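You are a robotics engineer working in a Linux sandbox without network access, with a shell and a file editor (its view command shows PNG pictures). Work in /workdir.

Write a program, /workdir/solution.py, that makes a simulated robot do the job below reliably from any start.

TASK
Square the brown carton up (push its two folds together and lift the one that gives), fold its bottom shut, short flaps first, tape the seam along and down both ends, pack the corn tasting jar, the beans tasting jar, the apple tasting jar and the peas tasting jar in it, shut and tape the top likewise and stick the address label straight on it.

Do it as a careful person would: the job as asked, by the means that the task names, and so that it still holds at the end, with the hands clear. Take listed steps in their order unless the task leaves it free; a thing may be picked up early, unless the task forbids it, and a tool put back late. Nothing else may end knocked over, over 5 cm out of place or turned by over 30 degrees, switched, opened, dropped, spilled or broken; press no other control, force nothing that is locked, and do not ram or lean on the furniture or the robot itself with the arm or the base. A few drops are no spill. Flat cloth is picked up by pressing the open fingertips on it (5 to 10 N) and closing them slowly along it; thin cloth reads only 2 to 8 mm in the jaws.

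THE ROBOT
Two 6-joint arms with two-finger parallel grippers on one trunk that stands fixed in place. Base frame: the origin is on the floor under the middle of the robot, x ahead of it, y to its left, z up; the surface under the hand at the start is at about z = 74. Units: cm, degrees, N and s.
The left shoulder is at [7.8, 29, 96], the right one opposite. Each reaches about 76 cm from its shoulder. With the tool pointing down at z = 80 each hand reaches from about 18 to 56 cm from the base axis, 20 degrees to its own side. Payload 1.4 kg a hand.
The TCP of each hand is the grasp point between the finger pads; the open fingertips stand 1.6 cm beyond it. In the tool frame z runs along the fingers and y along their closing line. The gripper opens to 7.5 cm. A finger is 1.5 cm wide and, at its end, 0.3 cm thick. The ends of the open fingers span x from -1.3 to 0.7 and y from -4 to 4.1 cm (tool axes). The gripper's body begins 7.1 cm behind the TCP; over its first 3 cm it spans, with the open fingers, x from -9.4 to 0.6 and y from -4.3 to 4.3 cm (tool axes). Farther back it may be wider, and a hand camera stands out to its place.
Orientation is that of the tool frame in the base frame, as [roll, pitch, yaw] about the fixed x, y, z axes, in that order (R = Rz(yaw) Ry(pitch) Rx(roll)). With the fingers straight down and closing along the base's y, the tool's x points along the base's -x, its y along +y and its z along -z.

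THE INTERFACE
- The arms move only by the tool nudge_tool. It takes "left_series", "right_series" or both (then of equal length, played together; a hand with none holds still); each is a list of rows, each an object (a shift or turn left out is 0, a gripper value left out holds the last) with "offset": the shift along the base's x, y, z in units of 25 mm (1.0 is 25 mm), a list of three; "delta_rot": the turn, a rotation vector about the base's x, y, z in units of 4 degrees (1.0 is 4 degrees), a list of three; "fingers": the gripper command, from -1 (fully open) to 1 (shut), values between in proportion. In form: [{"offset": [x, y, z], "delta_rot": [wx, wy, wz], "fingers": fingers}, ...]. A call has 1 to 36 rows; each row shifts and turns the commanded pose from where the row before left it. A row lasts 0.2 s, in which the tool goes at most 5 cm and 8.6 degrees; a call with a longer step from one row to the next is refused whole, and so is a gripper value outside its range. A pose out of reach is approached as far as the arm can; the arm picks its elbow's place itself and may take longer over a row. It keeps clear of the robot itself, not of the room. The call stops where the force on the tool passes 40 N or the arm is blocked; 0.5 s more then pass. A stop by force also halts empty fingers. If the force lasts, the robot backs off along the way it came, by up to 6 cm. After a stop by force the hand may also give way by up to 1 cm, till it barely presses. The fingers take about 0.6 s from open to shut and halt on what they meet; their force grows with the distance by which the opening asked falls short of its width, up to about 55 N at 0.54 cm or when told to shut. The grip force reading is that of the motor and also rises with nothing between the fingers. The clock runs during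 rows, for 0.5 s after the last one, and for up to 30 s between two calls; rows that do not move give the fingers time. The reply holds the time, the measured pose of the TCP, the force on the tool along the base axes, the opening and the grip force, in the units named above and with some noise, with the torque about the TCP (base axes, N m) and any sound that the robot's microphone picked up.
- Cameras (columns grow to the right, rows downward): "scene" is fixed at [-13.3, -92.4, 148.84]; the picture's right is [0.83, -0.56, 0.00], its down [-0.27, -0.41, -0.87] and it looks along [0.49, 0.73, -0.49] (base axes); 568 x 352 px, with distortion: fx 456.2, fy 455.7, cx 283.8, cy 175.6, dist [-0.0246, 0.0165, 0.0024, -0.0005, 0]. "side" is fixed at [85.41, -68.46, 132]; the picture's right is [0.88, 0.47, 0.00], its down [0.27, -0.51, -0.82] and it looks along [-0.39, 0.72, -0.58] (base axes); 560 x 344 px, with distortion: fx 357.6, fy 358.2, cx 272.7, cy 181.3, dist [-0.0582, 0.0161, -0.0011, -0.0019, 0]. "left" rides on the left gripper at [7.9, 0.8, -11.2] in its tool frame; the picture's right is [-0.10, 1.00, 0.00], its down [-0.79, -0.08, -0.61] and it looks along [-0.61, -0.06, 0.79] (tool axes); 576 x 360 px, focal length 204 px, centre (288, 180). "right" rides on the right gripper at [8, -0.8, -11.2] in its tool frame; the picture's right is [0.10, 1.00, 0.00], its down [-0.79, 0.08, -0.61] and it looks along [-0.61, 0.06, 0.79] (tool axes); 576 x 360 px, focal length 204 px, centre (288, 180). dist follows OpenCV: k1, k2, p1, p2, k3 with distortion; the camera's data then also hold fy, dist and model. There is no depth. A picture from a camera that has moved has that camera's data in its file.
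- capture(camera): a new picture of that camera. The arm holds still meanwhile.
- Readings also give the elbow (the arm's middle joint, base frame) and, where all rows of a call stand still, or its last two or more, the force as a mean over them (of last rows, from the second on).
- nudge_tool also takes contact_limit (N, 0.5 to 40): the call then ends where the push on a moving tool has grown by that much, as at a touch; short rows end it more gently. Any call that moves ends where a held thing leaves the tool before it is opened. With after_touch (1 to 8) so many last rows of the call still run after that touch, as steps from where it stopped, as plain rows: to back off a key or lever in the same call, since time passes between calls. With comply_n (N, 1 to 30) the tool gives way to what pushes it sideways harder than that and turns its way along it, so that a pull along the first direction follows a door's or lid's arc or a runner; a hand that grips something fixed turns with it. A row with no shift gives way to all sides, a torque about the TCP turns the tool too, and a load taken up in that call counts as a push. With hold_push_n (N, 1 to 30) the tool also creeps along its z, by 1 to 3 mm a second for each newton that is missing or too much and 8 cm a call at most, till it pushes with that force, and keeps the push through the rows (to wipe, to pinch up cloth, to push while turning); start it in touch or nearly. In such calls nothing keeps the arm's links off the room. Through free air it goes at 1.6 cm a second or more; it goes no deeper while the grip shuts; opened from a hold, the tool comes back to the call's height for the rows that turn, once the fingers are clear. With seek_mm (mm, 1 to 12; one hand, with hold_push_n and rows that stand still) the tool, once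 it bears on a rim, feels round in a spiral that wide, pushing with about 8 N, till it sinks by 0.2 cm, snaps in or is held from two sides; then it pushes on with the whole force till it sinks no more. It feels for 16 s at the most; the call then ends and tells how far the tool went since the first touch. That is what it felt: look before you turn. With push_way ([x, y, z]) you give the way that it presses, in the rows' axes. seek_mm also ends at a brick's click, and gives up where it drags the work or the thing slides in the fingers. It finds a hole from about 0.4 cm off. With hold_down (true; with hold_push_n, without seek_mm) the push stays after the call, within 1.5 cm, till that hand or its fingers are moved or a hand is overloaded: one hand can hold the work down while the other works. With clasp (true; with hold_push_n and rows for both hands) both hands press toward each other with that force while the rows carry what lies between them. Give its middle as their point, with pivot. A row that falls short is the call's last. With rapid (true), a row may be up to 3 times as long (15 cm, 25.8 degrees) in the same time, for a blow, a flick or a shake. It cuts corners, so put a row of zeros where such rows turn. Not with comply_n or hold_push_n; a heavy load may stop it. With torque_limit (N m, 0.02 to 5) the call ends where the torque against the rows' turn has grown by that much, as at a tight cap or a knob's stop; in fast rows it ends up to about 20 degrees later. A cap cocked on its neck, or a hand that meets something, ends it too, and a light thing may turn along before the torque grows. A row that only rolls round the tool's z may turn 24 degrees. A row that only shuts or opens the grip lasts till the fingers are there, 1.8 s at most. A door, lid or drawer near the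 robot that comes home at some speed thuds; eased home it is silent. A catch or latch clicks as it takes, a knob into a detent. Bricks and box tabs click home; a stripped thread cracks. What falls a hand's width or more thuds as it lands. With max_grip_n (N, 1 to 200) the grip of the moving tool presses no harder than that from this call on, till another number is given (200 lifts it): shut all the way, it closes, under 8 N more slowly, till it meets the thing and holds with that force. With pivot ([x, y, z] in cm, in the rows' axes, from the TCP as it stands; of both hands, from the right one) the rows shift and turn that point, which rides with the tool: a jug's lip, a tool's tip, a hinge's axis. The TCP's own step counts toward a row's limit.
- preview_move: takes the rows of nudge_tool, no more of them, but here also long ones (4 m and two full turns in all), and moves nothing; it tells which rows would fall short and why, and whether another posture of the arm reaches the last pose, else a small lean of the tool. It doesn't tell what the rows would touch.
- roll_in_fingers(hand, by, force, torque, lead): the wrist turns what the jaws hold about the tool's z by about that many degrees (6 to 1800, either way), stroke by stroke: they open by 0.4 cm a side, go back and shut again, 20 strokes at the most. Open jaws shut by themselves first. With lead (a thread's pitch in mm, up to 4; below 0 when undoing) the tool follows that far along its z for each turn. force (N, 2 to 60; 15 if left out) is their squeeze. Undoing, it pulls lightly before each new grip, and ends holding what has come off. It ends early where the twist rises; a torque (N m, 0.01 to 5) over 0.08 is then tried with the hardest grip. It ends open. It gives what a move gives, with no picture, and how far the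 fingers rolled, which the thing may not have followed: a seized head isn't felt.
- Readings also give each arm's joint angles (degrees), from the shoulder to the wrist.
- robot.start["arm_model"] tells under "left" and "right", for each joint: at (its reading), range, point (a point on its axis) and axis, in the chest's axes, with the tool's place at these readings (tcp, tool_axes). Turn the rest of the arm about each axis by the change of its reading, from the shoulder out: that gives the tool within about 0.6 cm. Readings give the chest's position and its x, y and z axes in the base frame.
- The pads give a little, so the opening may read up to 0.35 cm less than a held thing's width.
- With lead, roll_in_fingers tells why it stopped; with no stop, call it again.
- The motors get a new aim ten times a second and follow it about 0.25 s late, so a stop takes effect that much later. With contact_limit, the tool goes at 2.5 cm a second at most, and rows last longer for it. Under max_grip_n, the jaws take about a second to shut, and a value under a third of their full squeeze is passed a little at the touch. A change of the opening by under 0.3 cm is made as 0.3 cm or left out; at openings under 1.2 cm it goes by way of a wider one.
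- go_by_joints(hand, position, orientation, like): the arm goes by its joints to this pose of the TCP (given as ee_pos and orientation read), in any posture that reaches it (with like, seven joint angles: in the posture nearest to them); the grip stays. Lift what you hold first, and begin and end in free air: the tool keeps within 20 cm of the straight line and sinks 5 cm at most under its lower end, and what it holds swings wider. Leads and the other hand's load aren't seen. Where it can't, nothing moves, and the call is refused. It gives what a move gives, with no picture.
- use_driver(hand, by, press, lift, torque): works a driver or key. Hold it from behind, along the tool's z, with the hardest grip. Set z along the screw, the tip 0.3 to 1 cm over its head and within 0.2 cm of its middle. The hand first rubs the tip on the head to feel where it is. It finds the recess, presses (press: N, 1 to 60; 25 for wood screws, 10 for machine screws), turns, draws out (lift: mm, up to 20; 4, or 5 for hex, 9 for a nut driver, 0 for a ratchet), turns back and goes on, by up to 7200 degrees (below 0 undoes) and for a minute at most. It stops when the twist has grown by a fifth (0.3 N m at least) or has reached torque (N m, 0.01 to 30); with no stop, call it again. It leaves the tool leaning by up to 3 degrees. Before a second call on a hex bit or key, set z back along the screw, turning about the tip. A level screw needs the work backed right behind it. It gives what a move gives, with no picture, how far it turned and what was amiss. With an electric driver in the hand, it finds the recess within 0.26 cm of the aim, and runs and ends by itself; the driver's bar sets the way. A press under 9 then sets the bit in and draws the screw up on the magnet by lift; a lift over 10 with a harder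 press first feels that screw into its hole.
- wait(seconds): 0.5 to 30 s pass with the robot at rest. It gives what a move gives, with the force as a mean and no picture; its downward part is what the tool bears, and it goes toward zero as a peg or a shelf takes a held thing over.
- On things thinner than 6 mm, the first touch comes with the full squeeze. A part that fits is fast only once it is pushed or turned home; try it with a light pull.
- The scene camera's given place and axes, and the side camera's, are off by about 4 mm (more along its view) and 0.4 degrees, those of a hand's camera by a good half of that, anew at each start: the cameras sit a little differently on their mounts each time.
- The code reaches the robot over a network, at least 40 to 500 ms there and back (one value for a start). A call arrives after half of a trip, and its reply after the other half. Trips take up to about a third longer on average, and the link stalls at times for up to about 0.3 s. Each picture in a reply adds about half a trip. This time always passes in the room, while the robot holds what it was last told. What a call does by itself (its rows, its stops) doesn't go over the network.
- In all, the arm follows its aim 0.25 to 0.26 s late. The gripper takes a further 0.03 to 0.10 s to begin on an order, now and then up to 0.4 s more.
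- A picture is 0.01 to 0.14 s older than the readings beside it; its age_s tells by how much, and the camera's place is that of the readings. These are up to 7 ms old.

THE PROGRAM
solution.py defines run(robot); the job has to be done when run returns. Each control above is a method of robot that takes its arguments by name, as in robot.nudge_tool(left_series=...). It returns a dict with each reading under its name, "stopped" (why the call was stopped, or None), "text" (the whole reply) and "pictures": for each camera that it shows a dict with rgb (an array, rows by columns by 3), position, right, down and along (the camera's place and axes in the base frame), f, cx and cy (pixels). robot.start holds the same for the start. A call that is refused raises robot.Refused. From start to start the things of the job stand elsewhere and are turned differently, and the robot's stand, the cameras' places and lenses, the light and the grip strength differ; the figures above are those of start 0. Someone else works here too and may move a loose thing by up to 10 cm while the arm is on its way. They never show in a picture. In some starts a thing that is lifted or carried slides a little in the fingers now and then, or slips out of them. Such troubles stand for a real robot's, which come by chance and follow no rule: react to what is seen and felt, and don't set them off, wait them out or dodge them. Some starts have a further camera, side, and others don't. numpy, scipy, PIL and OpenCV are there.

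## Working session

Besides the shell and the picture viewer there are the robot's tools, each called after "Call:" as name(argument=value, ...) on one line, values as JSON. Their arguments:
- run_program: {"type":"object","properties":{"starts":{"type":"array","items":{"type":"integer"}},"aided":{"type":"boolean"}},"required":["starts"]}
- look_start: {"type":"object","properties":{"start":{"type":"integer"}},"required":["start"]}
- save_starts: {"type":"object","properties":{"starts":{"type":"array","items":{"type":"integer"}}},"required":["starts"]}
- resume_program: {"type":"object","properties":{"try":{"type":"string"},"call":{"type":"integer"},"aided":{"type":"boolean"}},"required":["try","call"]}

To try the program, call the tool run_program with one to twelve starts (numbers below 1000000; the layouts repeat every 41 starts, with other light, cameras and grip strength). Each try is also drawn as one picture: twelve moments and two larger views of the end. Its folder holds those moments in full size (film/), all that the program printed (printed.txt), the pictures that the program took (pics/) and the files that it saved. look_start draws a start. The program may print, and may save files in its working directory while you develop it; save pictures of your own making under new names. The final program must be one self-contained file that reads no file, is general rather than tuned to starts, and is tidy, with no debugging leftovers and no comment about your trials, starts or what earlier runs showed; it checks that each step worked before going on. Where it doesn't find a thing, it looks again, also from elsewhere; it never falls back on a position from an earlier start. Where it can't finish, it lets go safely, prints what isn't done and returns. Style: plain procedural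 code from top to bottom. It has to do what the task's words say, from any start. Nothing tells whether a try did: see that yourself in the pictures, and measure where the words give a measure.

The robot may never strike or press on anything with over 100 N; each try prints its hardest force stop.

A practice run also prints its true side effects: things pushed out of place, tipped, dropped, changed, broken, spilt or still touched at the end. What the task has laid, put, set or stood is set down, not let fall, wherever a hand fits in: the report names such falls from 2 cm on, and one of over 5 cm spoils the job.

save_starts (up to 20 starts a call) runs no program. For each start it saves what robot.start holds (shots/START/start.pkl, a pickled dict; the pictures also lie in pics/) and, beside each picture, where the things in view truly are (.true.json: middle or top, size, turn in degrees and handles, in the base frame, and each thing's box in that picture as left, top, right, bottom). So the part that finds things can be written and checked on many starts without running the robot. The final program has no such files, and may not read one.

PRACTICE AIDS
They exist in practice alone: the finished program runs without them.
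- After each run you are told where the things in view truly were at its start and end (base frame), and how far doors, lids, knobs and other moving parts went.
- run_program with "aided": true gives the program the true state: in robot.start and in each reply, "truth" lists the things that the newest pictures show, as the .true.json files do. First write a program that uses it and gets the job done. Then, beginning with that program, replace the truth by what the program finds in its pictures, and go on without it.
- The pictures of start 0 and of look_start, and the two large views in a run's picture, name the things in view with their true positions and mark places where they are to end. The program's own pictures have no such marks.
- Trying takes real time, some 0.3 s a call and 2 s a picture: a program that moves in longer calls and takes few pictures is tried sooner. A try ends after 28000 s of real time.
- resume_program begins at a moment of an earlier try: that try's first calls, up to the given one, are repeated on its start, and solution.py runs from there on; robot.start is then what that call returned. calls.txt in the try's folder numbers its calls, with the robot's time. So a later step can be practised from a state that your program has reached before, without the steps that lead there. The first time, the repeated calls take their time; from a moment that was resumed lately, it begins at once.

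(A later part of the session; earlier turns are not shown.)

```bash
cd /workdir && for f in lib.py geo.py tape.py flip.py pack.py shut.py k2.py; do echo "#### $f"; cat $f; done
```

```text
#### lib.py
import numpy as np, time, pickle, cv2
from kin import *
np.set_printoptions(precision=2,suppress=True,linewidth=160)
LOG=[]; TL=[]
S={'robot':None,'r':None,'cmd':{},'n':0}
def init(robot):
    S['robot']=robot; S['r']=robot.start
    if 'left_ee_pos' not in robot.start: S['r']=robot.wait(seconds=0.5)
    for h in ('left','right'): S['cmd'][h]=pose(h)
def pose(h,r=None):
    r=r or S['r']
    return np.array(r[h+'_ee_pos']), Rot.from_euler('xyz', r[h+'_orientation'], degrees=True).as_matrix()
def force(h): return np.array(S['r'][h+'_force'])
def path(start,ways,step,turn):
    out=[]; p0,R0=start
    for p,R in ways:
        p=p0 if p is None else np.asarray(p,float); R=R0 if R is None else R
        w=Rot.from_matrix(R@R0.T).as_rotvec()
        n=max(1,int(np.ceil(max(np.linalg.norm(p-p0)/step,np.linalg.norm(w)/D/turn)-1e-6)))
        for k in range(1,n+1): out.append((p0+(p-p0)*k/n,Rot.from_rotvec(w*k/n).as_matrix()@R0))
        p0,R0=p,R
    return out
def play(paths,fingers=None,**kw):
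    "paths: hand -> list of poses, one a row"
    fingers=fingers or {}
    n=max(len(v) for v in paths.values())
    for h,v in paths.items():
        m=[ik(h,p,R)[1] for p,R in v]
        if min(m)<-0.5:
            k=int(np.argmin(m)); raise RuntimeError('reach %s row %d/%d %s q %s'%(h,k,len(v),v[k][0],ik(h,*v[k])[0]))
    for a in range(0,n,36):
        args={}
        for h,v in paths.items():
            rows=[]; p0,R0=S['cmd'][h]
            for k in range(a,min(n,a+36)):
                p,R=v[min(k,len(v)-1)]
                row={'offset':((p-p0)/2.5).tolist(),'delta_rot':(Rot.from_matrix(R@R0.T).as_rotvec()/D/4).tolist()}
                if h in fingers: row['fingers']=float(fingers[h])
                rows.append(row); p0,R0=p,R
            args[h+'_series']=rows; S['cmd'][h]=(p0,R0)
        S['r']=S['robot'].nudge_tool(**args,**kw)
        LOG.append({'r':{k:v for k,v in S['r'].items() if k not in('pictures','text')},'cmd':dict(S['cmd']),'kw':kw}); pickle.dump(LOG,open('log.pkl','wb'))
        extra=[l for l in S['r']['text'].split('\n') if not l.startswith(('left_','right_','clock','chest','stopped')) and 'joints allow' not in l]
        if extra and not all(l.startswith('heard') and 'thud' not in l for l in extra): print('  NOTE',S['r']['clock'],str(extra).replace(' hand out of reach, approached as far as the arm can','')[:120])
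        if S['r']['stopped']:
            if 'as much as was asked' not in S['r']['stopped']: print('STOP',S['r']['clock'],S['r']['stopped'][:110])
            for h in paths: S['cmd'][h]=pose(h)
            break
    return S['r']
def jpath(h,start,ways,step=4.0,turn=8.0):
    out=[]; q0=ik(h,*start)[0]; p0,R0=start
    for p,R in ways:
        p=p0 if p is None else np.asarray(p,float); R=R0 if R is None else R
        q,m=ik(h,p,R)
        if m<0: raise RuntimeError('jreach %s %s %s'%(h,p,q))
        P=[fk(h,q0+(q-q0)*t)[:2] for t in np.linspace(0,1,21)]
        d=max(max(np.linalg.norm(a[0]-b[0])/step,Rot.from_matrix(a[1]@b[1].T).magnitude()/D/turn) for a,b in zip(P,P[1:]))*20
        n=max(1,int(np.ceil(d)))
        out+=[fk(h,q0+(q-q0)*k/n)[:2] for k in range(1,n+1)]
        q0,p0,R0=q,p,R
    return out
def jgo(f=None,step=4.0,turn=8.0,**ways):
    return play({h:jpath(h,S['cmd'][h],w,step,turn) for h,w in ways.items()},f)
def go(h,*ways,step=3.0,turn=8.0,f=None,**kw):
    return play({h:path(S['cmd'][h],ways,step,turn)},{h:f} if f is not None else None,**kw)
def both(lw,rw,step=3.0,turn=8.0,f=None,**kw):
    return play({'left':path(S['cmd']['left'],lw,step,turn),'right':path(S['cmd']['right'],rw,step,turn)},f,**kw)
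def grip(h,f,n=4,**kw):
    return play({h:[S['cmd'][h]]*n},{h:f},**kw)
def cap(c):
    r=S['robot'].capture(camera=c); S['truth']={t['name'].replace('brown carton ',''):t for t in r.get('truth',[])}
    SEEN.update(S['truth']); TL.append((S['r']['clock'],dict(SEEN))); pickle.dump(TL,open('truthlog.pkl','wb')); pickle.dump(SEEN,open('truth.pkl','wb'))
    return r['pictures'][c]
def truth():
    return {t['name'].replace('brown carton ',''):t for t in S['r'].get('truth',[])}
def show(tag,h):
    p,R=pose(h); c,Rc=S['cmd'][h]
    print(tag,h,'t',S['r']['clock'],'p',p,'err',p-c,Rot.from_matrix(R@Rc.T).as_rotvec()/D,'F',force(h),'w',S['r'][h+'_grip_width'],S['r'][h+'_grip_force'])
SEEN={}
def upd():
    for t in S['r'].get('truth',[]): SEEN[t['name'].replace('brown carton ','')]=t
def cstate(tag='',cam=None):
    if cam: cap(cam); T=S['truth']
    else: T=truth()
    s=' '.join(''.join(w[0] for w in n.split())+'=%d'%t['now'] for n,t in sorted(T.items()) if 'now' in t)
    c=T.get('brown carton'); i=T.get('inside')
    print(tag,s,'| C',c and (c['centre'],c['yaw'],c['tilt']),'in',i and (i['top'],i['yaw']))
    return T
def touch(h,d,n=5,step=0.4):
    p,R=S['cmd'][h]
    r=go(h,(p+np.array(d),R),step=step,contact_limit=n)
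    return r['stopped']
def rel(h,d,**kw):
    return go(h,(S['cmd'][h][0]+np.array(d,float),None),**kw)
def brief(h): return '%s p%s F%s'%(h[0],np.round(pose(h)[0],1),np.round(force(h),0))
Z=np.array([0,0,1.])
def ang():
    T=truth(); return ([T[n]['now'] if n!='back wall' else round(180-T[n]['now'],1) for n in ('left wall','right wall','back wall') if n in T]+[None])[0]
CS={'shear':90.}
def carton(tag='',cams=('scene','side'),T=None):
    "true middle O and axes (a: left to right wall, b: front to back wall, c: bottom to top) of the squared carton"
    if T is None:
        T={}
        for c in cams: cap(c); T.update(S['truth'])
    for n in ('left wall','right wall','back wall'):
        if n in T: CS['shear']=T[n]['now'] if n!='back wall' else 180-T[n]['now']
    k=np.cos(CS['shear']*D)*6.8; s=np.sin(CS['shear']*D)
    W={'front':(-k,-6.9*s,4.55),'back':(k,6.9*s,4.55),'left':(-9.7,0,4.2),'right':(9.7,0,4.2)}
    A=[];B=[]
    for w,(a,b,h) in W.items():
        n='brown carton' if w=='front' else w+' wall'
        if n in T: A.append([a,0,b]); B.append(T[n]['centre'])
        for e,sg in (('top',1),('bottom',-1)):
            n='%s %s flap'%(w,e)
            if n in T: A.append([a,sg*h,b]); B.append(T[n]['pivot'])
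    A=np.array(A);B=np.array(B)
    M=Rot.align_vectors(B-B.mean(0),A-A.mean(0))[0].as_matrix(); O=B.mean(0)-M@A.mean(0)
    fl=lambda e:' '.join(w[0]+'%d'%round(T['%s %s flap'%(w,e)]['now']) for w in ('left','right','front','back') if '%s %s flap'%(w,e) in T)
    print(tag,'O',O.round(1),'a',M[:,0].round(2),'c',M[:,1].round(2),'sh %.0f'%CS['shear'],'B:',fl('bottom'),'T:',fl('top'))
    CS.update(O=O,a=M[:,0],c=M[:,1],b=M[:,2],T=T)
    return O,M[:,0],M[:,2],M[:,1]
def az(v): return np.arctan2(v[1],v[0])/D
def dirn(a): return rz(a)[:,0]

def pick(h,fn,params,boxes=(),w=0.35,skip=0):
    "the parameters whose poses keep the best margin"
    import geo
    best=None
    for a in params:
        W=fn(*a); C,r,m,own=geo.balls(h,np.array([x[0] for x in W]),np.array([x[1] for x in W]),w)
        s=min(m.min()/5,own.min(),geo.gap(C[:,skip:],r[skip:],list(boxes)+geo.BODY).min())
        if best is None or s>best[0]: best=(s,a)
    print('pick',h,round(float(best[0]),1),best[1]); return best[1]
def heard(w):
    return sum(l.count(w) for l in S['r']['text'].split('\n') if l.startswith('heard'))
#### geo.py
import numpy as np
from scipy.spatial.transform import Rotation as Rot
from kin import D,rx,ry,rz,DOWN,tool,LIM,L1,L2,L3,L4,OFF,KQ
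Z=np.array([0,0,1.])
SIDE={'left':-1,'right':1}
def dot(a,b): return (a*b).sum(-1)
def posture(h,p,R):
    "joint angles, margin to the limits, and shoulder, elbow, forearm end and wrist; works on stacks of poses"
    s=SIDE[h]; p=np.asarray(p,float)
    x,z=R[...,0],R[...,2]
    W=p-L4*z-OFF*x
    base=np.array([6,-30*s,96.]); d=W-base
    az=np.arctan2(d[...,1],d[...,0])
    u=np.stack([np.cos(az),np.sin(az),0*az],-1); n=np.cross(Z,u)
    zn=dot(z,n); zp=z-n*zn[...,None]; zp/=np.linalg.norm(zp,axis=-1,keepdims=True)+1e-9
    P5=W-L3*zp
    r=dot(P5-base,u)-2; hh=P5[...,2]-96; dist=np.hypot(r,hh)
    bend=np.arccos(np.clip((dist**2-L1**2-L2**2)/(2*L1*L2),-1,1))
    a1=np.arctan2(r,hh)-np.arctan2(L2*np.sin(bend),L1+L2*np.cos(bend))
    q2=a1/D; q4=bend/D+13.75
    pit=np.arctan2(dot(zp,u),zp[...,2])/D%360
    x0=np.cross(n,zp); y0=np.cross(z,x0)
    q=np.stack([s*az/D,q2,q4,pit-q2-q4,90-s*np.arcsin(np.clip(zn,-1,1))/D,s*np.arctan2(dot(x,y0),dot(x,x0))/D],-1)
    m=np.minimum(np.minimum(q-LIM[:,0],LIM[:,1]-q).min(-1),(L1+L2-0.25-dist)*8)
    sh=base+2*u; el=sh+L1*(np.sin(a1)[...,None]*u+np.cos(a1)[...,None]*Z)
    return q,m,(sh,el,P5,W-6*x0)
def hand_balls(h,w):
    "centres in the tool frame and radii of balls that fill the hand; the first four are the fingertips"
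    B=[]
    for x,y,z,r in [(-0.3,0.2,0.9,0.7),(-0.6,0.3,-0.5,1.0),(-0.2,0.6,-2.2,0.8),(-3.4,0.6,-2.2,1.1),(-0.3,1.0,-4.2,1.1),(-2.8,1.0,-4.2,1.2),(-5.4,1.0,-4.2,1.2),(-0.6,1.3,-6.2,1.3),(-4.4,1.3,-6.2,1.3),(-7.6,1.3,-6.2,1.3)]:
        B+=[(x,s*(w/2+y),z,r) for s in (1,-1)]
    B+=[(x,y,-8.6,1.6) for x in (-0.9,-4.4,-7.9) for y in (-3,0,3)]
    B+=[(-4.4,0,-12.5,3.3),(-4.4,0,-16.6,3.8),(2,0,-11.2,0.9),(5,0,-11.2,0.9),(7.9,-0.8*SIDE[h],-11.2,1.7)]
    B=np.array(B); return B[:,:3],B[:,3]
def balls(h,p,R,w=0):
    q,m,(sh,el,P5,W)=posture(h,p,R)
    c,r=hand_balls(h,w)
    C=np.asarray(p)[...,None,:]+np.einsum('...ij,nj->...ni',R,c)
    arm=np.stack([W]+[P5+(el-P5)*t for t in (0,0.25,0.5,0.75,1)],-2)
    upper=np.stack([sh+(el-sh)*t for t in (-0.2,0,0.2,0.4,0.6)],-2)
    own=(np.linalg.norm(C[...,:,None,:]-upper[...,None,:,:],axis=-1)-r[:,None]-4.0).min((-1,-2))
    return np.concatenate([C,arm],-2),np.r_[r,[3.8]*6],m,own
def box(c,half,A=np.eye(3)): return np.asarray(c,float),np.asarray(half,float),A
def gap(C,r,boxes):
    g=np.full(C.shape[:-1],99.)
    for c,half,A in boxes:
        e=np.abs((C-c)@A)-half
        g=np.minimum(g,np.linalg.norm(np.maximum(e,0),axis=-1)+np.minimum(e.max(-1),0)-r)
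    return g

BODY=[box([4,0,82],[11,43,5]),box([-4,0,115],[3.5,3.5,30])]
TABLE=[box([60,0,64],[60,120,10])]
def dirn(a): return np.array([np.cos(a*D),np.sin(a*D),0])
def flap_frame(O,yaw,k):
    "hinge middle and outward direction of upper flap k (0 far, 1 left, 2 near, 3 right)"
    o=dirn(yaw+90*k)
    return O+o*(6.9 if k%2 else 9.7)+Z*(4.55 if k%2 else 4.2),o
def carton_boxes(O,yaw,angles):
    B=[]
    for k in range(4):
        H,o=flap_frame(O,yaw,k); e=np.cross(Z,o); half=9.7 if k%2 else 6.9
        B.append(box([*H[:2],(H[2]+74)/2],[0.2,half,(H[2]-74)/2],np.c_[o,e,Z]))
        if angles[k] is not None:
            f=np.cos(angles[k]*D)*Z-np.sin(angles[k]*D)*o
            B.append(box(H+3.4*f,[0.2,half-0.2,3.4],np.c_[np.cross(e,f),e,f]))
    return B
def attitudes(azs,leans,rolls):
    K=[(a,l,r) for l in leans for a in (azs if l else azs[:1]) for r in rolls]
    return np.array([tool(*k) for k in K]),K
def rate(h,tips,scenes,Rs,w=0,skip=4,reach=1.3):
    "for each attitude: its worst clearance in cm (joint margins count 5 degrees a cm), and its balls"
    R=np.broadcast_to(Rs[:,None],(len(Rs),len(tips),3,3)) if Rs.ndim==3 else Rs
    C,r,m,own=balls(h,np.asarray(tips)-reach*R[...,2],R,w)
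    g=np.stack([gap(C[:,k,skip:],r[skip:],s+BODY).min(-1) for k,s in enumerate(scenes)],1)
    return np.minimum(np.minimum(g,own),m/5).min(1),C,r
def pair(L,Rr,n=40):
    (sl,Cl,rl),(sr,Cr,rr)=L,Rr
    best=(-99,0,0)
    for i in np.argsort(-sl)[:n]:
        for j in np.argsort(-sr)[:n]:
            s=min(sl[i],sr[j])
            if s+0.1*(sl[i]+sr[j])<=best[0]: break
            d=(np.linalg.norm(Cl[i][:,:,None]-Cr[j][:,None],axis=-1)-rl[:,None]-rr).min()
            best=max(best,(min(s,d/1.5)+0.1*(sl[i]+sr[j]),i,j))
    return best
def on_flap(O,yaw,k,t,r=5.0,e=0):
    H,o=flap_frame(O,yaw,k)
    return H+e*np.cross(Z,o)+r*(np.cos(t*D)*Z-np.sin(t*D)*o)+0.6*(np.cos(t*D)*o+np.sin(t*D)*Z)
def pinch_pose(O,yaw,k,t,psi,flip,e,r=4.8):
    "TCP and axes of a hand that pinches flap k folded by t, leaning by psi along the hinge"
    H,o=flap_frame(O,yaw,k); u=np.cross(Z,o); f=np.cos(t*D)*Z-np.sin(t*D)*o
    z=-f*np.cos(psi*D)+u*np.sin(psi*D); y=np.cross(u,f)*flip
    return H+e*u+r*f,np.c_[np.cross(y,z),y,z]
#### tape.py
from lib import *
from k2 import gunpose
def tape(O,yaw,top,leave,hold,dy=0.0,depth=3.6,lam0=19):
    "O middle, yaw: azimuth of the far end"
    f=dirn(yaw); side=np.cross(Z,f); phi=yaw+180; C=np.array([O[0],O[1],top])+dy*side
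    p0,R0=gunpose(np.zeros(3),phi,0,60); arm=R0.T@(-p0); mass=R0.T@(Z*10+f*5-p0)
    def roller():
        p,R=pose('right'); d=p+R@arm-C; return np.array([d@f,d@side,d[2]])
    off=np.zeros(3)
    def G(s,z,lam,H=0,V=0):
        r=C+(s+off[0])*f+off[1]*side+(z+off[2])*Z; p,R=gunpose(r,phi,lam,60)
        return pressing('right',*pressing('right',p,R,4.3*Z,at=p+R@mass),H*f+V*Z,at=r)
    tq=lambda: np.array(S['r']['right_wrist_torque'])@side
    def log(t): print(t,roller().round(1),'tq %.2f'%tq(),'Fz %d'%force('right')[2],'L %d'%force('left')[2],'rip'*heard('rip'),'snap'*heard('snap'))
    go('right',G(14,-depth,lam0),step=1,turn=3); go('right',G(13,-depth,lam0),step=0.3)
    off+=np.array([13,0,-depth])-roller(); print('off',off)
    go('right',G(13,-depth,lam0),step=0.3); t0=tq(); log('free')
    H=0
    go('right',G(11.1,-depth,lam0),step=0.3); log('at')
    for k in range(8):
        got=(t0-tq())/0.205
        if got>4.5 or H<-8: break
        H-=np.clip(5.2-got,1,2.5); go('right',G(11.1,-depth,lam0,H),step=0.3,turn=1); log('H%.1f'%H)
    go('right',G(11.1,-1,lam0,H,1.5),step=0.3); log('up'); wall=roller()[0]; z=-1
    for k in range(10):
        z+=0.4; go('right',G(11.1,z,lam0,H,1.5),step=0.4)
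        if wall-roller()[0]>0.3: break
    log('z%.1f'%z); r=roller(); d=np.clip(wall-r[0],0,1.2); level=r[2]-np.sqrt(1.44-(1.2-d)**2); print('level',level,'wall',wall)
    off[2]+=level+0.35
    for k in range(3):
        go('right',G(wall-1,1.4,lam0,-3,-1),G(wall-2.2,1.3,lam0+1,-2,-5),G(wall-3.5,1.2,lam0+3,-1.5,-8),step=0.3,turn=1.5); log('over')
        if roller()[0]<wall-2: break
        off[2]+=0.35
    else: raise RuntimeError('not over')
    leave(); s=wall-15.5
    go('right',G(s,1.2,47,-1.5,-8),step=0.4,turn=2); log('top')
    hold(); s-=1.5
    go('right',G(s,1.2,48,-1.5,-7),step=0.4,turn=2); log('top'); z0=roller()[2]
    for k in range(12):
        s-=0.5; go('right',G(s,1.2,48,-1.5,-7),step=0.5)
        if z0-roller()[2]>0.4: break
    log('s%.1f'%s); e=wall-22.2
    for k in range(3):
        r=roller(); off[0]+=0.7*(e-1.0-r[0]) if k else 0; off[2]+=0.7*(-2.4-r[2]) if k else 0
        go('right',G(e-1.0,-2.4,48),step=0.4,turn=1.5); log('low')
        if abs(roller()[2]+2.4)<0.4: break
    t0=tq(); H=0
    go('right',G(e,-2.4,48),step=0.3); log('at')
    for k in range(8):
        got=(tq()-t0)/0.16
        if got>4.5 or H>8: break
        H+=np.clip(5.2-got,1,2.5); go('right',G(e,-2.4,48,H,-1),step=0.3,turn=1); log('H%.1f'%H)
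    go('right',G(e,-3.6,48,H,-1.5),step=0.3,turn=1.5); log('down')
    go('right',G(e,-5.0,48,H,-1.5),step=0.3,turn=1.5); log('down')
    for lam in range(45,26,-3):
        go('right',G(e,-5.0,lam,H-1,-1.5),step=0.4,turn=1.5); log('lam%d'%lam)
        if heard('snap'): break
    go('right',G(e,-5.0,lam),G(e-2.5,-5,lam),G(e-2.5,4,lam),step=0.8,turn=2); log('off')
#### flip.py
from lib import *
def paddle(h,O,yaw,th,gap=0,toe=11,ahead=2.5):
    f=dirn(yaw); s=np.cross(Z,f)*(1 if h=='left' else -1)
    d=f*np.sin(th*D)-Z*np.cos(th*D); z=d*np.cos(toe*D)-s*np.sin(toe*D); out=s*np.cos(toe*D)+d*np.sin(toe*D); y=out*(1 if h=='left' else -1)
    return O+s*(7.1+gap)+ahead*d-1.6*z+4.1*out,np.c_[np.cross(y,z),y,z],s
def quarter(O,yaw,O1,yaw1,F=8,th=80):
    def P(h,O,yaw,th,gap=0,F=0):
        p,R,s=paddle(h,O,yaw,th,gap); return pressing(h,p,R,-F*s,at=O+7.1*s)
    def mv(*ways,**kw): both([P('left',*w) for w in ways],[P('right',*w) for w in ways],**kw)
    jgo(left=[P('left',O+Z*6,yaw,th-15,4)],right=[P('right',O+Z*6,yaw,th-15,4)],f={'left':-1,'right':-1})
    mv((O,yaw,th,2),(O,yaw,th,0),step=1); print(brief('left'),brief('right'))
    mv((O,yaw,th,0,F),step=0.3,turn=1); print(brief('left'),brief('right'))
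    hi=np.array([*O[:2],90.5]); h1=np.array([*O1[:2],88])
    mv((hi,yaw,th,0,F),step=1.2); carton('up')
    for a in range(0,90,30):
        mv(*[(hi+(h1-hi)*((a+t)/90)**2,yaw+(yaw1-yaw)*(a+t)/90,th-a-t,0,F) for t in range(5,31,5)],step=3,turn=7); print(brief('left'),brief('right')); O2=carton('t%d'%a)[0]
        if O2[2]<80: raise RuntimeError('lost')
    mv((O1+Z*3,yaw1,th-90,0,F),(O1,yaw1,th-90,0,F),step=1); carton('down'); print(brief('left'),brief('right'))
    mv((O1,yaw1,th-90,0,0),step=0.4,turn=1.5); mv((O1,yaw1,th-90,3),(O1+Z*5,yaw1,th-65,4),step=1.5)
def carry(O,yaw,O1,yaw1,F=8,th=25):
    def P(h,O,yaw,gap=0,F=0):
        p,R,s=paddle(h,O,yaw,th,gap,ahead=1.5); return pressing(h,p,R,-F*s,at=O+7.1*s)
    def mv(*ways,**kw): both([P('left',*w) for w in ways],[P('right',*w) for w in ways],**kw)
    jgo(left=[P('left',O+Z*9,yaw,4)],right=[P('right',O+Z*9,yaw,4)],f={'left':-1,'right':-1})
    mv((O,yaw,2),(O,yaw,0),step=1.5); mv((O,yaw,0,F),step=0.4,turn=1.5)
    mv((O+Z*1.5,yaw,0,F),(O1+Z*1.5,yaw1,0,F),(O1,yaw1,0,F),step=1,turn=4)
    mv((O1,yaw1,0,0),step=0.4,turn=1.5); mv((O1,yaw1,3),(O1+Z*9,yaw1,4),step=1.5)
#### pack.py
from lib import *
def jar(n,cam='scene'):
    cap(cam); t=S['truth'].get(n) or SEEN[n]; return np.array(t['centre']),t['tilt']
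def relay(n,spot):
    c,_=jar(n); p=np.array([c[0],c[1],79.6]); a=az(p-[6,30,0]); R=tool(a,0,pick('left',lambda r:[(p,tool(a,0,r)),(p+Z*8.5,tool(a,0,r))],[(r,) for r in range(-90,91,15)],w=7.5)[0])
    q=np.array([*spot,78.8]); R2=tool(az(q-[6,30,0]),0)
    jgo(left=[(p+Z*8,R)],f={'left':-1}); go('left',(p,R),step=1.5); grip('left',1,5); print('L grip',S['r']['left_grip_width'],end=' ')
    go('left',(p+Z*8.5,R),step=2); print(force('left'),end=' '); jgo(left=[(q+Z*9,R2)]); go('left',(q+Z*2,R2),step=2); go('left',(q,R2),step=0.5); print(brief('left'))
    grip('left',-1,4); go('left',(q+Z*9,R2),step=2.5); jgo(left=[([29,43,96],tool(30,15))])
def place(n,O,yaw,sx,sy):
    c,_=jar(n); c=c if c[1]<20 else np.array([31,9,77.1]); p=np.array([c[0],c[1],c[2]+2.1]); R=tool(az(p-[6,-30,0]),0)
    jgo(right=[([30,-5,97],tool(45,10)),(p+Z*7,R@ry(0))],f={'right':-1}); go('right',(p,R),step=1.5); grip('right',1,5); print('R grip',S['r']['right_grip_width'],jar(n),end=' ')
    A=rz(yaw); roll=yaw+(90 if sy<0 else -80); Rs=tool(0,0,roll)
    mid=np.array([O[0],O[1],96.3])+A@[-3,sy*0.8,0]; slot=np.array([O[0],O[1],80.0])+A@[sx,sy,0]
    go('right',(p+Z*7,R),step=2); jgo(right=[([28,-2,96.5],tool(50,5)),(mid,tool(30,4,roll-30))])
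    go('right',(mid-Z*7,Rs),(slot+Z*8,Rs),step=1.5); print(jar(n)); go('right',(slot+Z*2,Rs),step=1.2); go('right',(slot,Rs),step=0.5); print(brief('right'),end=' ')
    grip('right',-0.65,4); go('right',(slot+Z*8,Rs),(mid-Z*7,Rs),(mid-Z*3,Rs),step=2)
    c,t=jar(n); O2=carton('')[0]; print(n[:4],A.T@(c-O2),t)
    jgo(right=[([30,-20,97],tool(25,12))])
    return O2
#### shut.py
from lib import *
import geo
def shut(zO):
    def now(tag):
        O,a,b,c=carton(tag+' %s %s'%(force('left').round(),force('right').round())); return np.array([O[0],O[1],zO]),az(a*np.sign(a[0]))
    O,yaw=now('free'); f=dirn(yaw); s=dirn(yaw+90)
    def push(k,t): o=geo.flap_frame(O,yaw,k)[1]; return -(np.cos(t*D)*o+np.sin(t*D)*Z)
    def holder(t,r,F=0):
        R=tool(yaw,15*(1-t/90),90); tip=geo.on_flap(O,yaw,0,t,r,-4); u=R[:,1]*np.sign(R[:,1]@f)
        return pressing('right',tip-3.9*u-1.3*R[:,2],R,F*push(0,t),at=tip-3.9*u*(t>80))
    def P(h,k,t,r,e,R,F=0): return pressing(h,geo.on_flap(O,yaw,k,t,r,e)-1.3*R[:,2],R,F*push(k,t))
    R1=tool(yaw-20,50,-90); sh=lambda w,d:(w[0]+d,w[1])
    jgo(left=[([26,8,94],tool(-40,35,-45)),sh(P('left',2,0,3.5,-3,R1),-3*f+2*Z)],right=[sh(holder(0,4),5*Z+1.5*f)],f={'left':1,'right':-1})
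    both([sh(P('left',2,0,3.5,-3,R1),-f)],[sh(holder(0,4),1.5*f)],step=1.2); now('at')
    T=np.arange(0,56,5.)
    both([P('left',2,t,3.5,-3,R1,5*min(1,t/25)) for t in T],[holder(t,4,4.4*min(1,t/25)) for t in T],step=0.6); now('t55')
    go('left',*[P('left',2,t,3.5-0.8*(t-55)/40,-3,R1,6) for t in np.arange(60,101,5.)],step=0.6); now('n100')
    go('right',*[holder(t,4+1.8*min(1,(t-55)/20),4.4) for t in np.arange(60,96,5.)],step=0.5); now('hold')
    R2=tool(yaw-70,70,0)
    go('left',P('left',2,90,2.7,-3,R1),sh(P('left',2,90,2.7,-3,R1),-6*f+2*Z),step=1); now('away'); cap('right')
    jgo(left=[([26,6,90],tool(-40,55,-45)),sh(P('left',1,0,5,3,R2),3*s)])
    go('left',*[P('left',1,t,5,3,R2,5.5*min(1,t/25)) for t in T],step=0.6); now('l55')
    R3=tool(yaw+75,50,-60); R4=tool(yaw-42,52)
    go('right',sh(holder(90,5.8),0*Z),sh(holder(90,5.8),9*Z),step=1.2); now('out')
    jgo(right=[sh(holder(90,5.8),9*Z-6*s),sh(P('right',3,0,5,3,R3),-5*s+3*Z)],f={'right':1})
    both([P('left',1,55,5,3,R4,5.5)],[P('right',3,-8,5,3,R3)],step=1,turn=3); now('set')
    go('right',*[P('right',3,t,5,3,R3,5.5*min(1,t/25)) for t in T],step=0.6); now('r55')
    T=np.arange(60,96,5.)
    both([P('left',1,t,5,3,R4,6) for t in T],[P('right',3,t,5,3,R3,8) for t in T],step=0.6); O,yaw=now('90')
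    top=np.array([O[0],O[1],zO+4.75]); f=dirn(yaw); s=dirn(yaw+90)
    Rt=Rot.from_rotvec(-12*D*f).as_matrix()@R4
    go('left',pressing('left',top-4*f+1.0*Z-1.45*Rt[:,2],Rt,-6*Z),step=0.6,turn=3,f=-1); now('open')
    go('left',pressing('left',top-4*f+0.4*Z-1.45*R4[:,2],R4,-14*Z),step=0.4,turn=3); now('level')
    go('right',P('right',3,90,5,3,R3),sh(P('right',3,90,5,3,R3),3*Z-2*s),([36,-28,94],None)); now('held')
#### k2.py
from kin import *
Z=np.array([0,0,1.])
def gunpose(roller,phi,lam,beta,u=-6,w=-0.8):
    t=np.array([np.cos(phi*D),np.sin(phi*D),0])
    g1=-(Z*np.cos(lam*D)+t*np.sin(lam*D)); g2=-(t*np.cos(lam*D)-Z*np.sin(lam*D)); g3=np.cross(g1,g2)
    z=-g3*np.sin(beta*D)+g1*np.cos(beta*D); y=g2
    return roller-(14.2-u)*g1+3.2*g2+w*g3,np.c_[np.cross(y,z),y,z]
def rng(a):
    return '%3d..%3d'%(a[0],a[-1]) if a else '   --   '
if __name__=='__main__':
  for top in (83.7,90.5):
    for beta in (60,75,90):
        print('top',top,'beta',beta)
        for phi in range(120,241,15):
            t=np.array([np.cos(phi*D),np.sin(phi*D),0]); s=''
            for c in [(36,-8),(44,-12),(50,-18)]:
                c3=np.array([*c,top])
                f=lambda u,dz,lam: ik('right',*gunpose(c3+t*u+Z*dz,phi,lam,beta))[1]>2
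                a=[l for l in range(-30,91,5) if f(-10.9,-4,l) and f(-10,1.2,l)]
                b=[l for l in range(-30,91,5) if f(10.9,-4,l) and f(10,1.2,l)]
                s+=' | %s %s'%(rng(a),rng(b))
            print('  phi',phi,s)
```

```bash
cd /workdir && cat solution.py; echo; cat tr.py mont.py crop.py vis.py tmp/l2.py; ls shots/0 shots/0/pics; cat shots/0/pics/*scene.true.json | head -c 5000; ls runs | tr '\n' ' '
```

```text
import sys; sys.path.insert(0,'/workdir')
from lib import *
import geo, time
def run(robot):
    t0=time.time(); init(robot); rng=np.random.default_rng(1); out=[]
    out.append(('scene',cap('scene'),None)); T=dict(SEEN)
    i=T['inside']; ex=dirn(i['yaw']); C=np.array([*i['top'][:2],74])+4*dirn(i['yaw']+90)+6.75*ex
    park={'left':([29,43,98],tool(30,15)),'right':([29,-43,98],tool(-30,15))}
    jgo(left=[park['left']],right=[park['right']])
    for h in ('left','right'):
        q0=ik(h,*S['cmd'][h])[0]; n=0
        while n<18:
            q=rng.uniform([0,-10,40,-40,45,-110],[75,70,130,87,135,110]); p,R=fk(h,q)[:2]
            if not(87<p[2]<104 and 22<p[0]<52 and abs(p[1])<32): continue
            d=R.T@(C-p)-[7.9,0,-11.2]; z=d@[-0.61,0,0.79]
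            if not(20<np.linalg.norm(d)<48 and abs(d[1])<0.7*z and -0.62*z<d@[-0.79,0,-0.61]<-0.1*z): continue
            P=[fk(h,q0+(q-q0)*t)[:2] for t in np.linspace(0,1,12)]
            B,r,m,own=geo.balls(h,np.array([x[0] for x in P]),np.array([x[1] for x in P]),7.5)
            o='left' if h=='right' else 'right'; Bo,ro,_,_=geo.balls(o,np.array(park[o][0],float),park[o][1],7.5)
            if m.min()<2 or own.min()<3 or (B[...,2]-r).min()<84.5 or geo.gap(B,r,geo.BODY).min()<2 or (np.linalg.norm(B[:,:,None]-Bo,axis=-1)-r[:,None]-ro).min()<3: continue
            jgo(**{h:[(p,R)]}); S['r']=robot.wait(seconds=0.5); q0=q; n+=1
            out.append((h,cap(h),{k:v for k,v in S['r'].items() if k not in('pictures','text','truth')},(p,R),S['truth']))
        jgo(**{h:[park[h]]})
    out.append(('scene',cap('scene'),None))
    pickle.dump((out,dict(SEEN),robot.start['arm_model']),open('cal.pkl','wb')); print('real',t0,time.time()-t0,S['r']['clock'])

import json,glob,pickle,numpy as np
def truth(i):
    T={}
    for f in glob.glob(f'shots/{i}/pics/*.true.json'):
        for t in json.load(open(f))['things']: T[t['name']]=t
    return T
if __name__=='__main__':
    names=set()
    for i in range(40):
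        T=truth(i); names|=set(T)
        d=pickle.load(open(f'shots/{i}/start.pkl','rb'))
        g=lambda n:(T[n].get('centre'),T[n].get('yaw')) if n in T else None
        lw=T.get('brown carton left wall'); bw=T.get('brown carton back wall')
        print(i,'in',T['brown carton inside']['top'],T['brown carton inside']['yaw'],T['brown carton inside']['size'],'lab',g('address label'),'board',g('tasting jar board'),[g(n) for n in T if 'tape' in n], d['left_ee_pos'],d['right_ee_pos'],d['chest position'][2],list(d['pictures'])[3:])
    print(names)
import sys,cv2,numpy as np,os
# mont.py out cols scale files...
out=sys.argv[1]; cols=int(sys.argv[2]); s=float(sys.argv[3])
ims=[]
for f in sys.argv[4:]:
    im=cv2.imread(f)
    if im is None: continue
    im=cv2.resize(im,None,fx=s,fy=s,interpolation=cv2.INTER_AREA if s<1 else cv2.INTER_CUBIC)
    cv2.putText(im,'/'.join(f.split('/')[-3:])[-34:],(3,12),cv2.FONT_HERSHEY_SIMPLEX,0.42,(0,255,0),1)
    ims.append(im)
H=max(i.shape[0] for i in ims); W=max(i.shape[1] for i in ims)
rows=(len(ims)+cols-1)//cols
M=np.zeros((rows*H,cols*W,3),np.uint8)
for k,i in enumerate(ims):
    M[(k//cols)*H:(k//cols)*H+i.shape[0],(k%cols)*W:(k%cols)*W+i.shape[1]]=i
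cv2.imwrite(out,M)
# crop.py out cols scale cx cy cz halfpx files... : crops round a base-frame point
import sys,cv2,numpy as np,json
out=sys.argv[1]; cols=int(sys.argv[2]); s=float(sys.argv[3]); P=np.array(list(map(float,sys.argv[4:7]))); hw=int(sys.argv[7]); ims=[]
for f in sys.argv[8:]:
    im=cv2.imread(f); j=json.load(open(f[:-4]+'.json')); d=P-j['position']
    u=int(j['cx']+j['f']*(d@j['right'])/(d@j['along'])); v=int(j['cy']+j['f']*(d@j['down'])/(d@j['along']))
    im=cv2.copyMakeBorder(im,400,400,400,400,cv2.BORDER_CONSTANT)[400+v-int(hw*.8):400+v+int(hw*.8),400+u-hw:400+u+hw]
    im=cv2.resize(im,None,fx=s,fy=s,interpolation=cv2.INTER_CUBIC); cv2.putText(im,f.split('/')[-1][:-4],(3,12),0,0.45,(0,255,0),1); ims.append(im)
while len(ims)%cols: ims.append(ims[0]*0)
cv2.imwrite(out,np.vstack([np.hstack(ims[i:i+cols]) for i in range(0,len(ims),cols)]))
import numpy as np,cv2,json,pickle
def load(f):
    p=json.load(open(f.replace('.png','.json')))
    p={k:(np.array(v) if isinstance(v,list) else v) for k,v in p.items()}
    p['rgb']=cv2.imread(f)[:,:,::-1].copy(); return p
def project(p,X):
    X=np.asarray(X,float)-p['position']
    z=X@p['along']; x=X@p['right']/z; y=X@p['down']/z
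    if 'dist' in p:
        k1,k2,p1,p2,k3=p['dist']; r2=np.minimum(x*x+y*y,1.5); s=1+r2*(k1+r2*(k2+r2*k3))
        x,y=x*s+2*p1*x*y+p2*(r2+2*x*x),y*s+p1*(r2+2*y*y)+2*p2*x*y
    u=np.stack([p['cx']+p['f']*x,p['cy']+p.get('fy',p['f'])*y],-1)
    u[z<=0.5]=-1e4
    return u
def ray(p,u):
    u=np.asarray(u,float)
    K=np.array([[p['f'],0,p['cx']],[0,p.get('fy',p['f']),p['cy']],[0,0,1]])
    n=cv2.undistortPoints(u.reshape(-1,1,2),K,np.array(p.get('dist',np.zeros(5)),float)).reshape(u.shape)
    return n[...,:1]*p['right']+n[...,1:]*p['down']+p['along']
def onplane(p,u,z):
    d=ray(p,u); return p['position']+d*((z-p['position'][2])/d[...,2:])
def ortho(p,z,x0=10,x1=90,y0=-75,y1=50,s=4):
    xs=x1-(np.arange(int((x1-x0)*s))+.5)/s; ys=y1-(np.arange(int((y1-y0)*s))+.5)/s
    X=np.stack(np.broadcast_arrays(xs[:,None],ys[None,:],z),-1)
    u=project(p,X).astype(np.float32)
    return cv2.remap(p['rgb'],u[...,0],u[...,1],cv2.INTER_LINEAR)
import sys; sys.path.insert(0,'/workdir')

from lib import *
from tr import truth
def rect(c,yaw,a,b):
    u=dirn(yaw)[:2]; v=dirn(yaw+90)[:2]; t=np.linspace(-1,1,15)
    return np.array([c[:2]+u*a*i+v*b*j for i in t for j in t if abs(i)==1 or abs(j)==1])
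def dist(P,c,yaw,a,b):
    d=(P-c[:2])@rz(yaw)[:2,:2]; e=np.abs(d)-[a,b]; return (np.linalg.norm(np.maximum(e,0),axis=1)+np.minimum(e.max(1),0)).min()
for s in range(40):
    T=truth(s); b=T.get('tasting jar board'); l=T.get('address label'); g=T.get('red tape gun'); i=T.get('brown carton inside')
    fy=i['yaw']; C=np.array(i['top'])+4*dirn(fy+90)+6.75*dirn(fy)
    ob=[]
    if b: ob.append((np.array(b['centre']),b['yaw'],9,8.5))
    if l: ob.append((np.array(l['centre'])+5*dirn(l['yaw']+90),l['yaw'],6,9))
    best=None
    for a in range(30,-20,-1):
        c=np.array([6,-30,0])+41*dirn(a); P=rect(c,a-26,9.9,7.1)
        if min(dist(P,*o) for o in ob)>3: best=(a,c[:2].round().astype(int).tolist(),g and round(dist(P,np.array(g['centre']),g['yaw'],15.4,6.3))); break
    f=lambda t:t and '%d,%d,%d'%(*t['centre'][:2],t['yaw'])
    print(s,'B',f(b),'L',f(l),'G',f(g),'F %d,%d,%d'%(*C[:2],fy),'W',best)
shots/0:
pics
start.pkl

shots/0/pics:
000_left.json
000_left.png
000_left.true.json
000_right.json
000_right.png
000_right.true.json
000_scene.json
000_scene.png
000_scene.true.json
000_side.json
000_side.png
000_side.true.json
{"time_s": 0.0, "things": [{"name": "corn tasting jar", "centre": [47.7, 7.6, 77.9], "size": [5.2, 5.2, 6.2], "yaw": 75.0, "tilt": 0, "foot_top_z": [74.8, 81.0], "box": [263, 181, 281, 207]}, {"name": "brown carton inside", "top": [49.9, -12.7, 81.1], "size": [17.8, 12.3], "yaw": -87.0}, {"name": "beans tasting jar", "centre": [50.0, 16.2, 77.9], "size": [5.2, 5.2, 6.2], "yaw": 75.0, "tilt": 0, "foot_top_z": [74.8, 81.0], "box": [256, 170, 272, 192]}, {"name": "apple tasting jar", "centre": [39.4, 9.8, 77.9], "size": [5.2, 5.2, 6.2], "yaw": 75.0, "tilt": 0, "foot_top_z": [74.8, 81.0], "box": [236, 186, 254, 211]}, {"name": "peas tasting jar", "centre":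 [41.7, 18.5, 77.9], "size": [5.2, 5.2, 6.2], "yaw": 75.0, "tilt": 0, "foot_top_z": [74.8, 81.0], "box": [229, 172, 246, 196]}, {"name": "address label", "centre": [60.7, 15.8, 81.5], "size": [6.0, 10.0, 0.0], "yaw": -85.0, "tilt": 0, "foot_top_z": [81.4, 81.6], "box": [284, 155, 310, 171]}, {"name": "brown carton left bottom flap", "centre": [46.2, -10.1, 74.8], "handles": [[43.7, -12.3, 74.9]], "moves": "turns", "axis": [0.04, -1.0, 0.03], "pivot": [49.6, -9.9, 74.8], "now": 0.0, "shut_open": [90.0, 0.0], "box": [278, 219, 326, 250]}, {"name": "brown carton front bottom flap", "centre": [45.9, -12.9, 74.2], "handles": [[43.2, -9.9, 74.2]], "moves": "turns", "axis": [-0.04, 1.0, 0.0], "pivot": [49.3, -12.7, 74.2], "now": 0.0, "shut_open": [90.0, 0.0], "box": [277, 228, 325, 264]}, {"name": "tasting jar board", "centre": [44.7, 13.0, 74.4], "size": [18.0, 17.0, 0.8], "yaw": 75.0, "tilt": 0, "foot_top_z": [74.0, 74.8], "box": [223, 180, 290, 220]}, {"name": "brown carton left wall", "centre": [53.8, -9.7, 74.8], "moves": "turns", "axis": [-1.0, -0.04, 0.0], "pivot": [54.1, -16.5, 74.9], "now": 2.0, "shut_open": [90.0, 0.0], "box": [297, 209, 351, 240]}, {"name": "brown carton back bottom flap", "centre": [46.5, -26.3, 75.0], "handles": [[44.0, -29.5, 75.0]], "moves": "turns", "axis": [0.04, -1.0, 0.0], "pivot": [49.9, -26.2, 75.0], "now": 0.0, "shut_open": [90.0, 0.0], "box": [307, 241, 377, 291]}, {"name": "brown carton right bottom flap", "centre": [47.0, -29.1, 74.4], "handles": [[44.3, -27.0, 74.3]], "moves": "turns", "axis": [-0.04, 1.0, -0.03], "pivot": [50.4, -28.9, 74.4], "now": -0.0, "shut_open": [90.0, 0.0], "box": [322, 264, 377, 292]}, {"name": "brown carton back wall", "centre": [54.5, -26.0, 75.0], "moves": "turns", "axis": [-1.0, -0.04, 0.0], "pivot": [54.9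, -35.5, 74.8], "now": 178.0, "shut_open": [90.0, 0.0], "box": [326, 229, 404, 281]}, {"name": "brown carton left top flap", "centre": [61.4, -9.4, 74.8], "handles": [[64.0, -9.3, 74.8]], "moves": "turns", "axis": [-0.04, 1.0, -0.03], "pivot": [58.0, -9.6, 74.8], "now": 0.0, "shut_open": [90.0, 0.0], "box": [320, 202, 367, 229]}, {"name": "brown carton right wall", "centre": [54.6, -28.8, 74.4], "moves": "turns", "axis": [-1.0, -0.04, 0.0], "pivot": [54.3, -22.0, 74.3], "now": 2.0, "shut_open": [90.0, 0.0], "box": [379, 267, 403, 281]}, {"name": "brown carton front top flap", "centre": [61.9, -12.2, 74.2], "handles": [[64.5, -12.0, 74.2]], "moves": "turns", "axis": [0.04, -1.0, 0.0], "pivot": [58.5, -12.3, 74.2], "now": 0.0, "shut_open": [90.0, 0.0]}]}003_start0 004_start0 005_start13 006_start13 007_start13 008_start13 009_start13 010_start13 011_start13 012_start13 013_start13 014_start13 015_start13 016_start13 017_start13 018_start13 019_start13 020_start13 021_start13 022_start13 023_start13 024_start13 025_start13 026_start13 027_start13 028_start13 029_start13 030_start13 031_start13 032_start13 033_start13 034_start13 035_start13 036_start13 037_start13 038_start13 039_start13 040_start13 041_start0 042_start0 043_start13 044_start13 045_start13 046_start13 047_start13 048_start13 049_start13 050_start13 051_start13 052_start13 053_start13 054_start13 055_start13 056_start13 057_start13 058_start13 059_start13 060_start13 061_start13 062_start13 063_start13 064_start13 065_start13 066_start13 066_start3 066_start9 
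```

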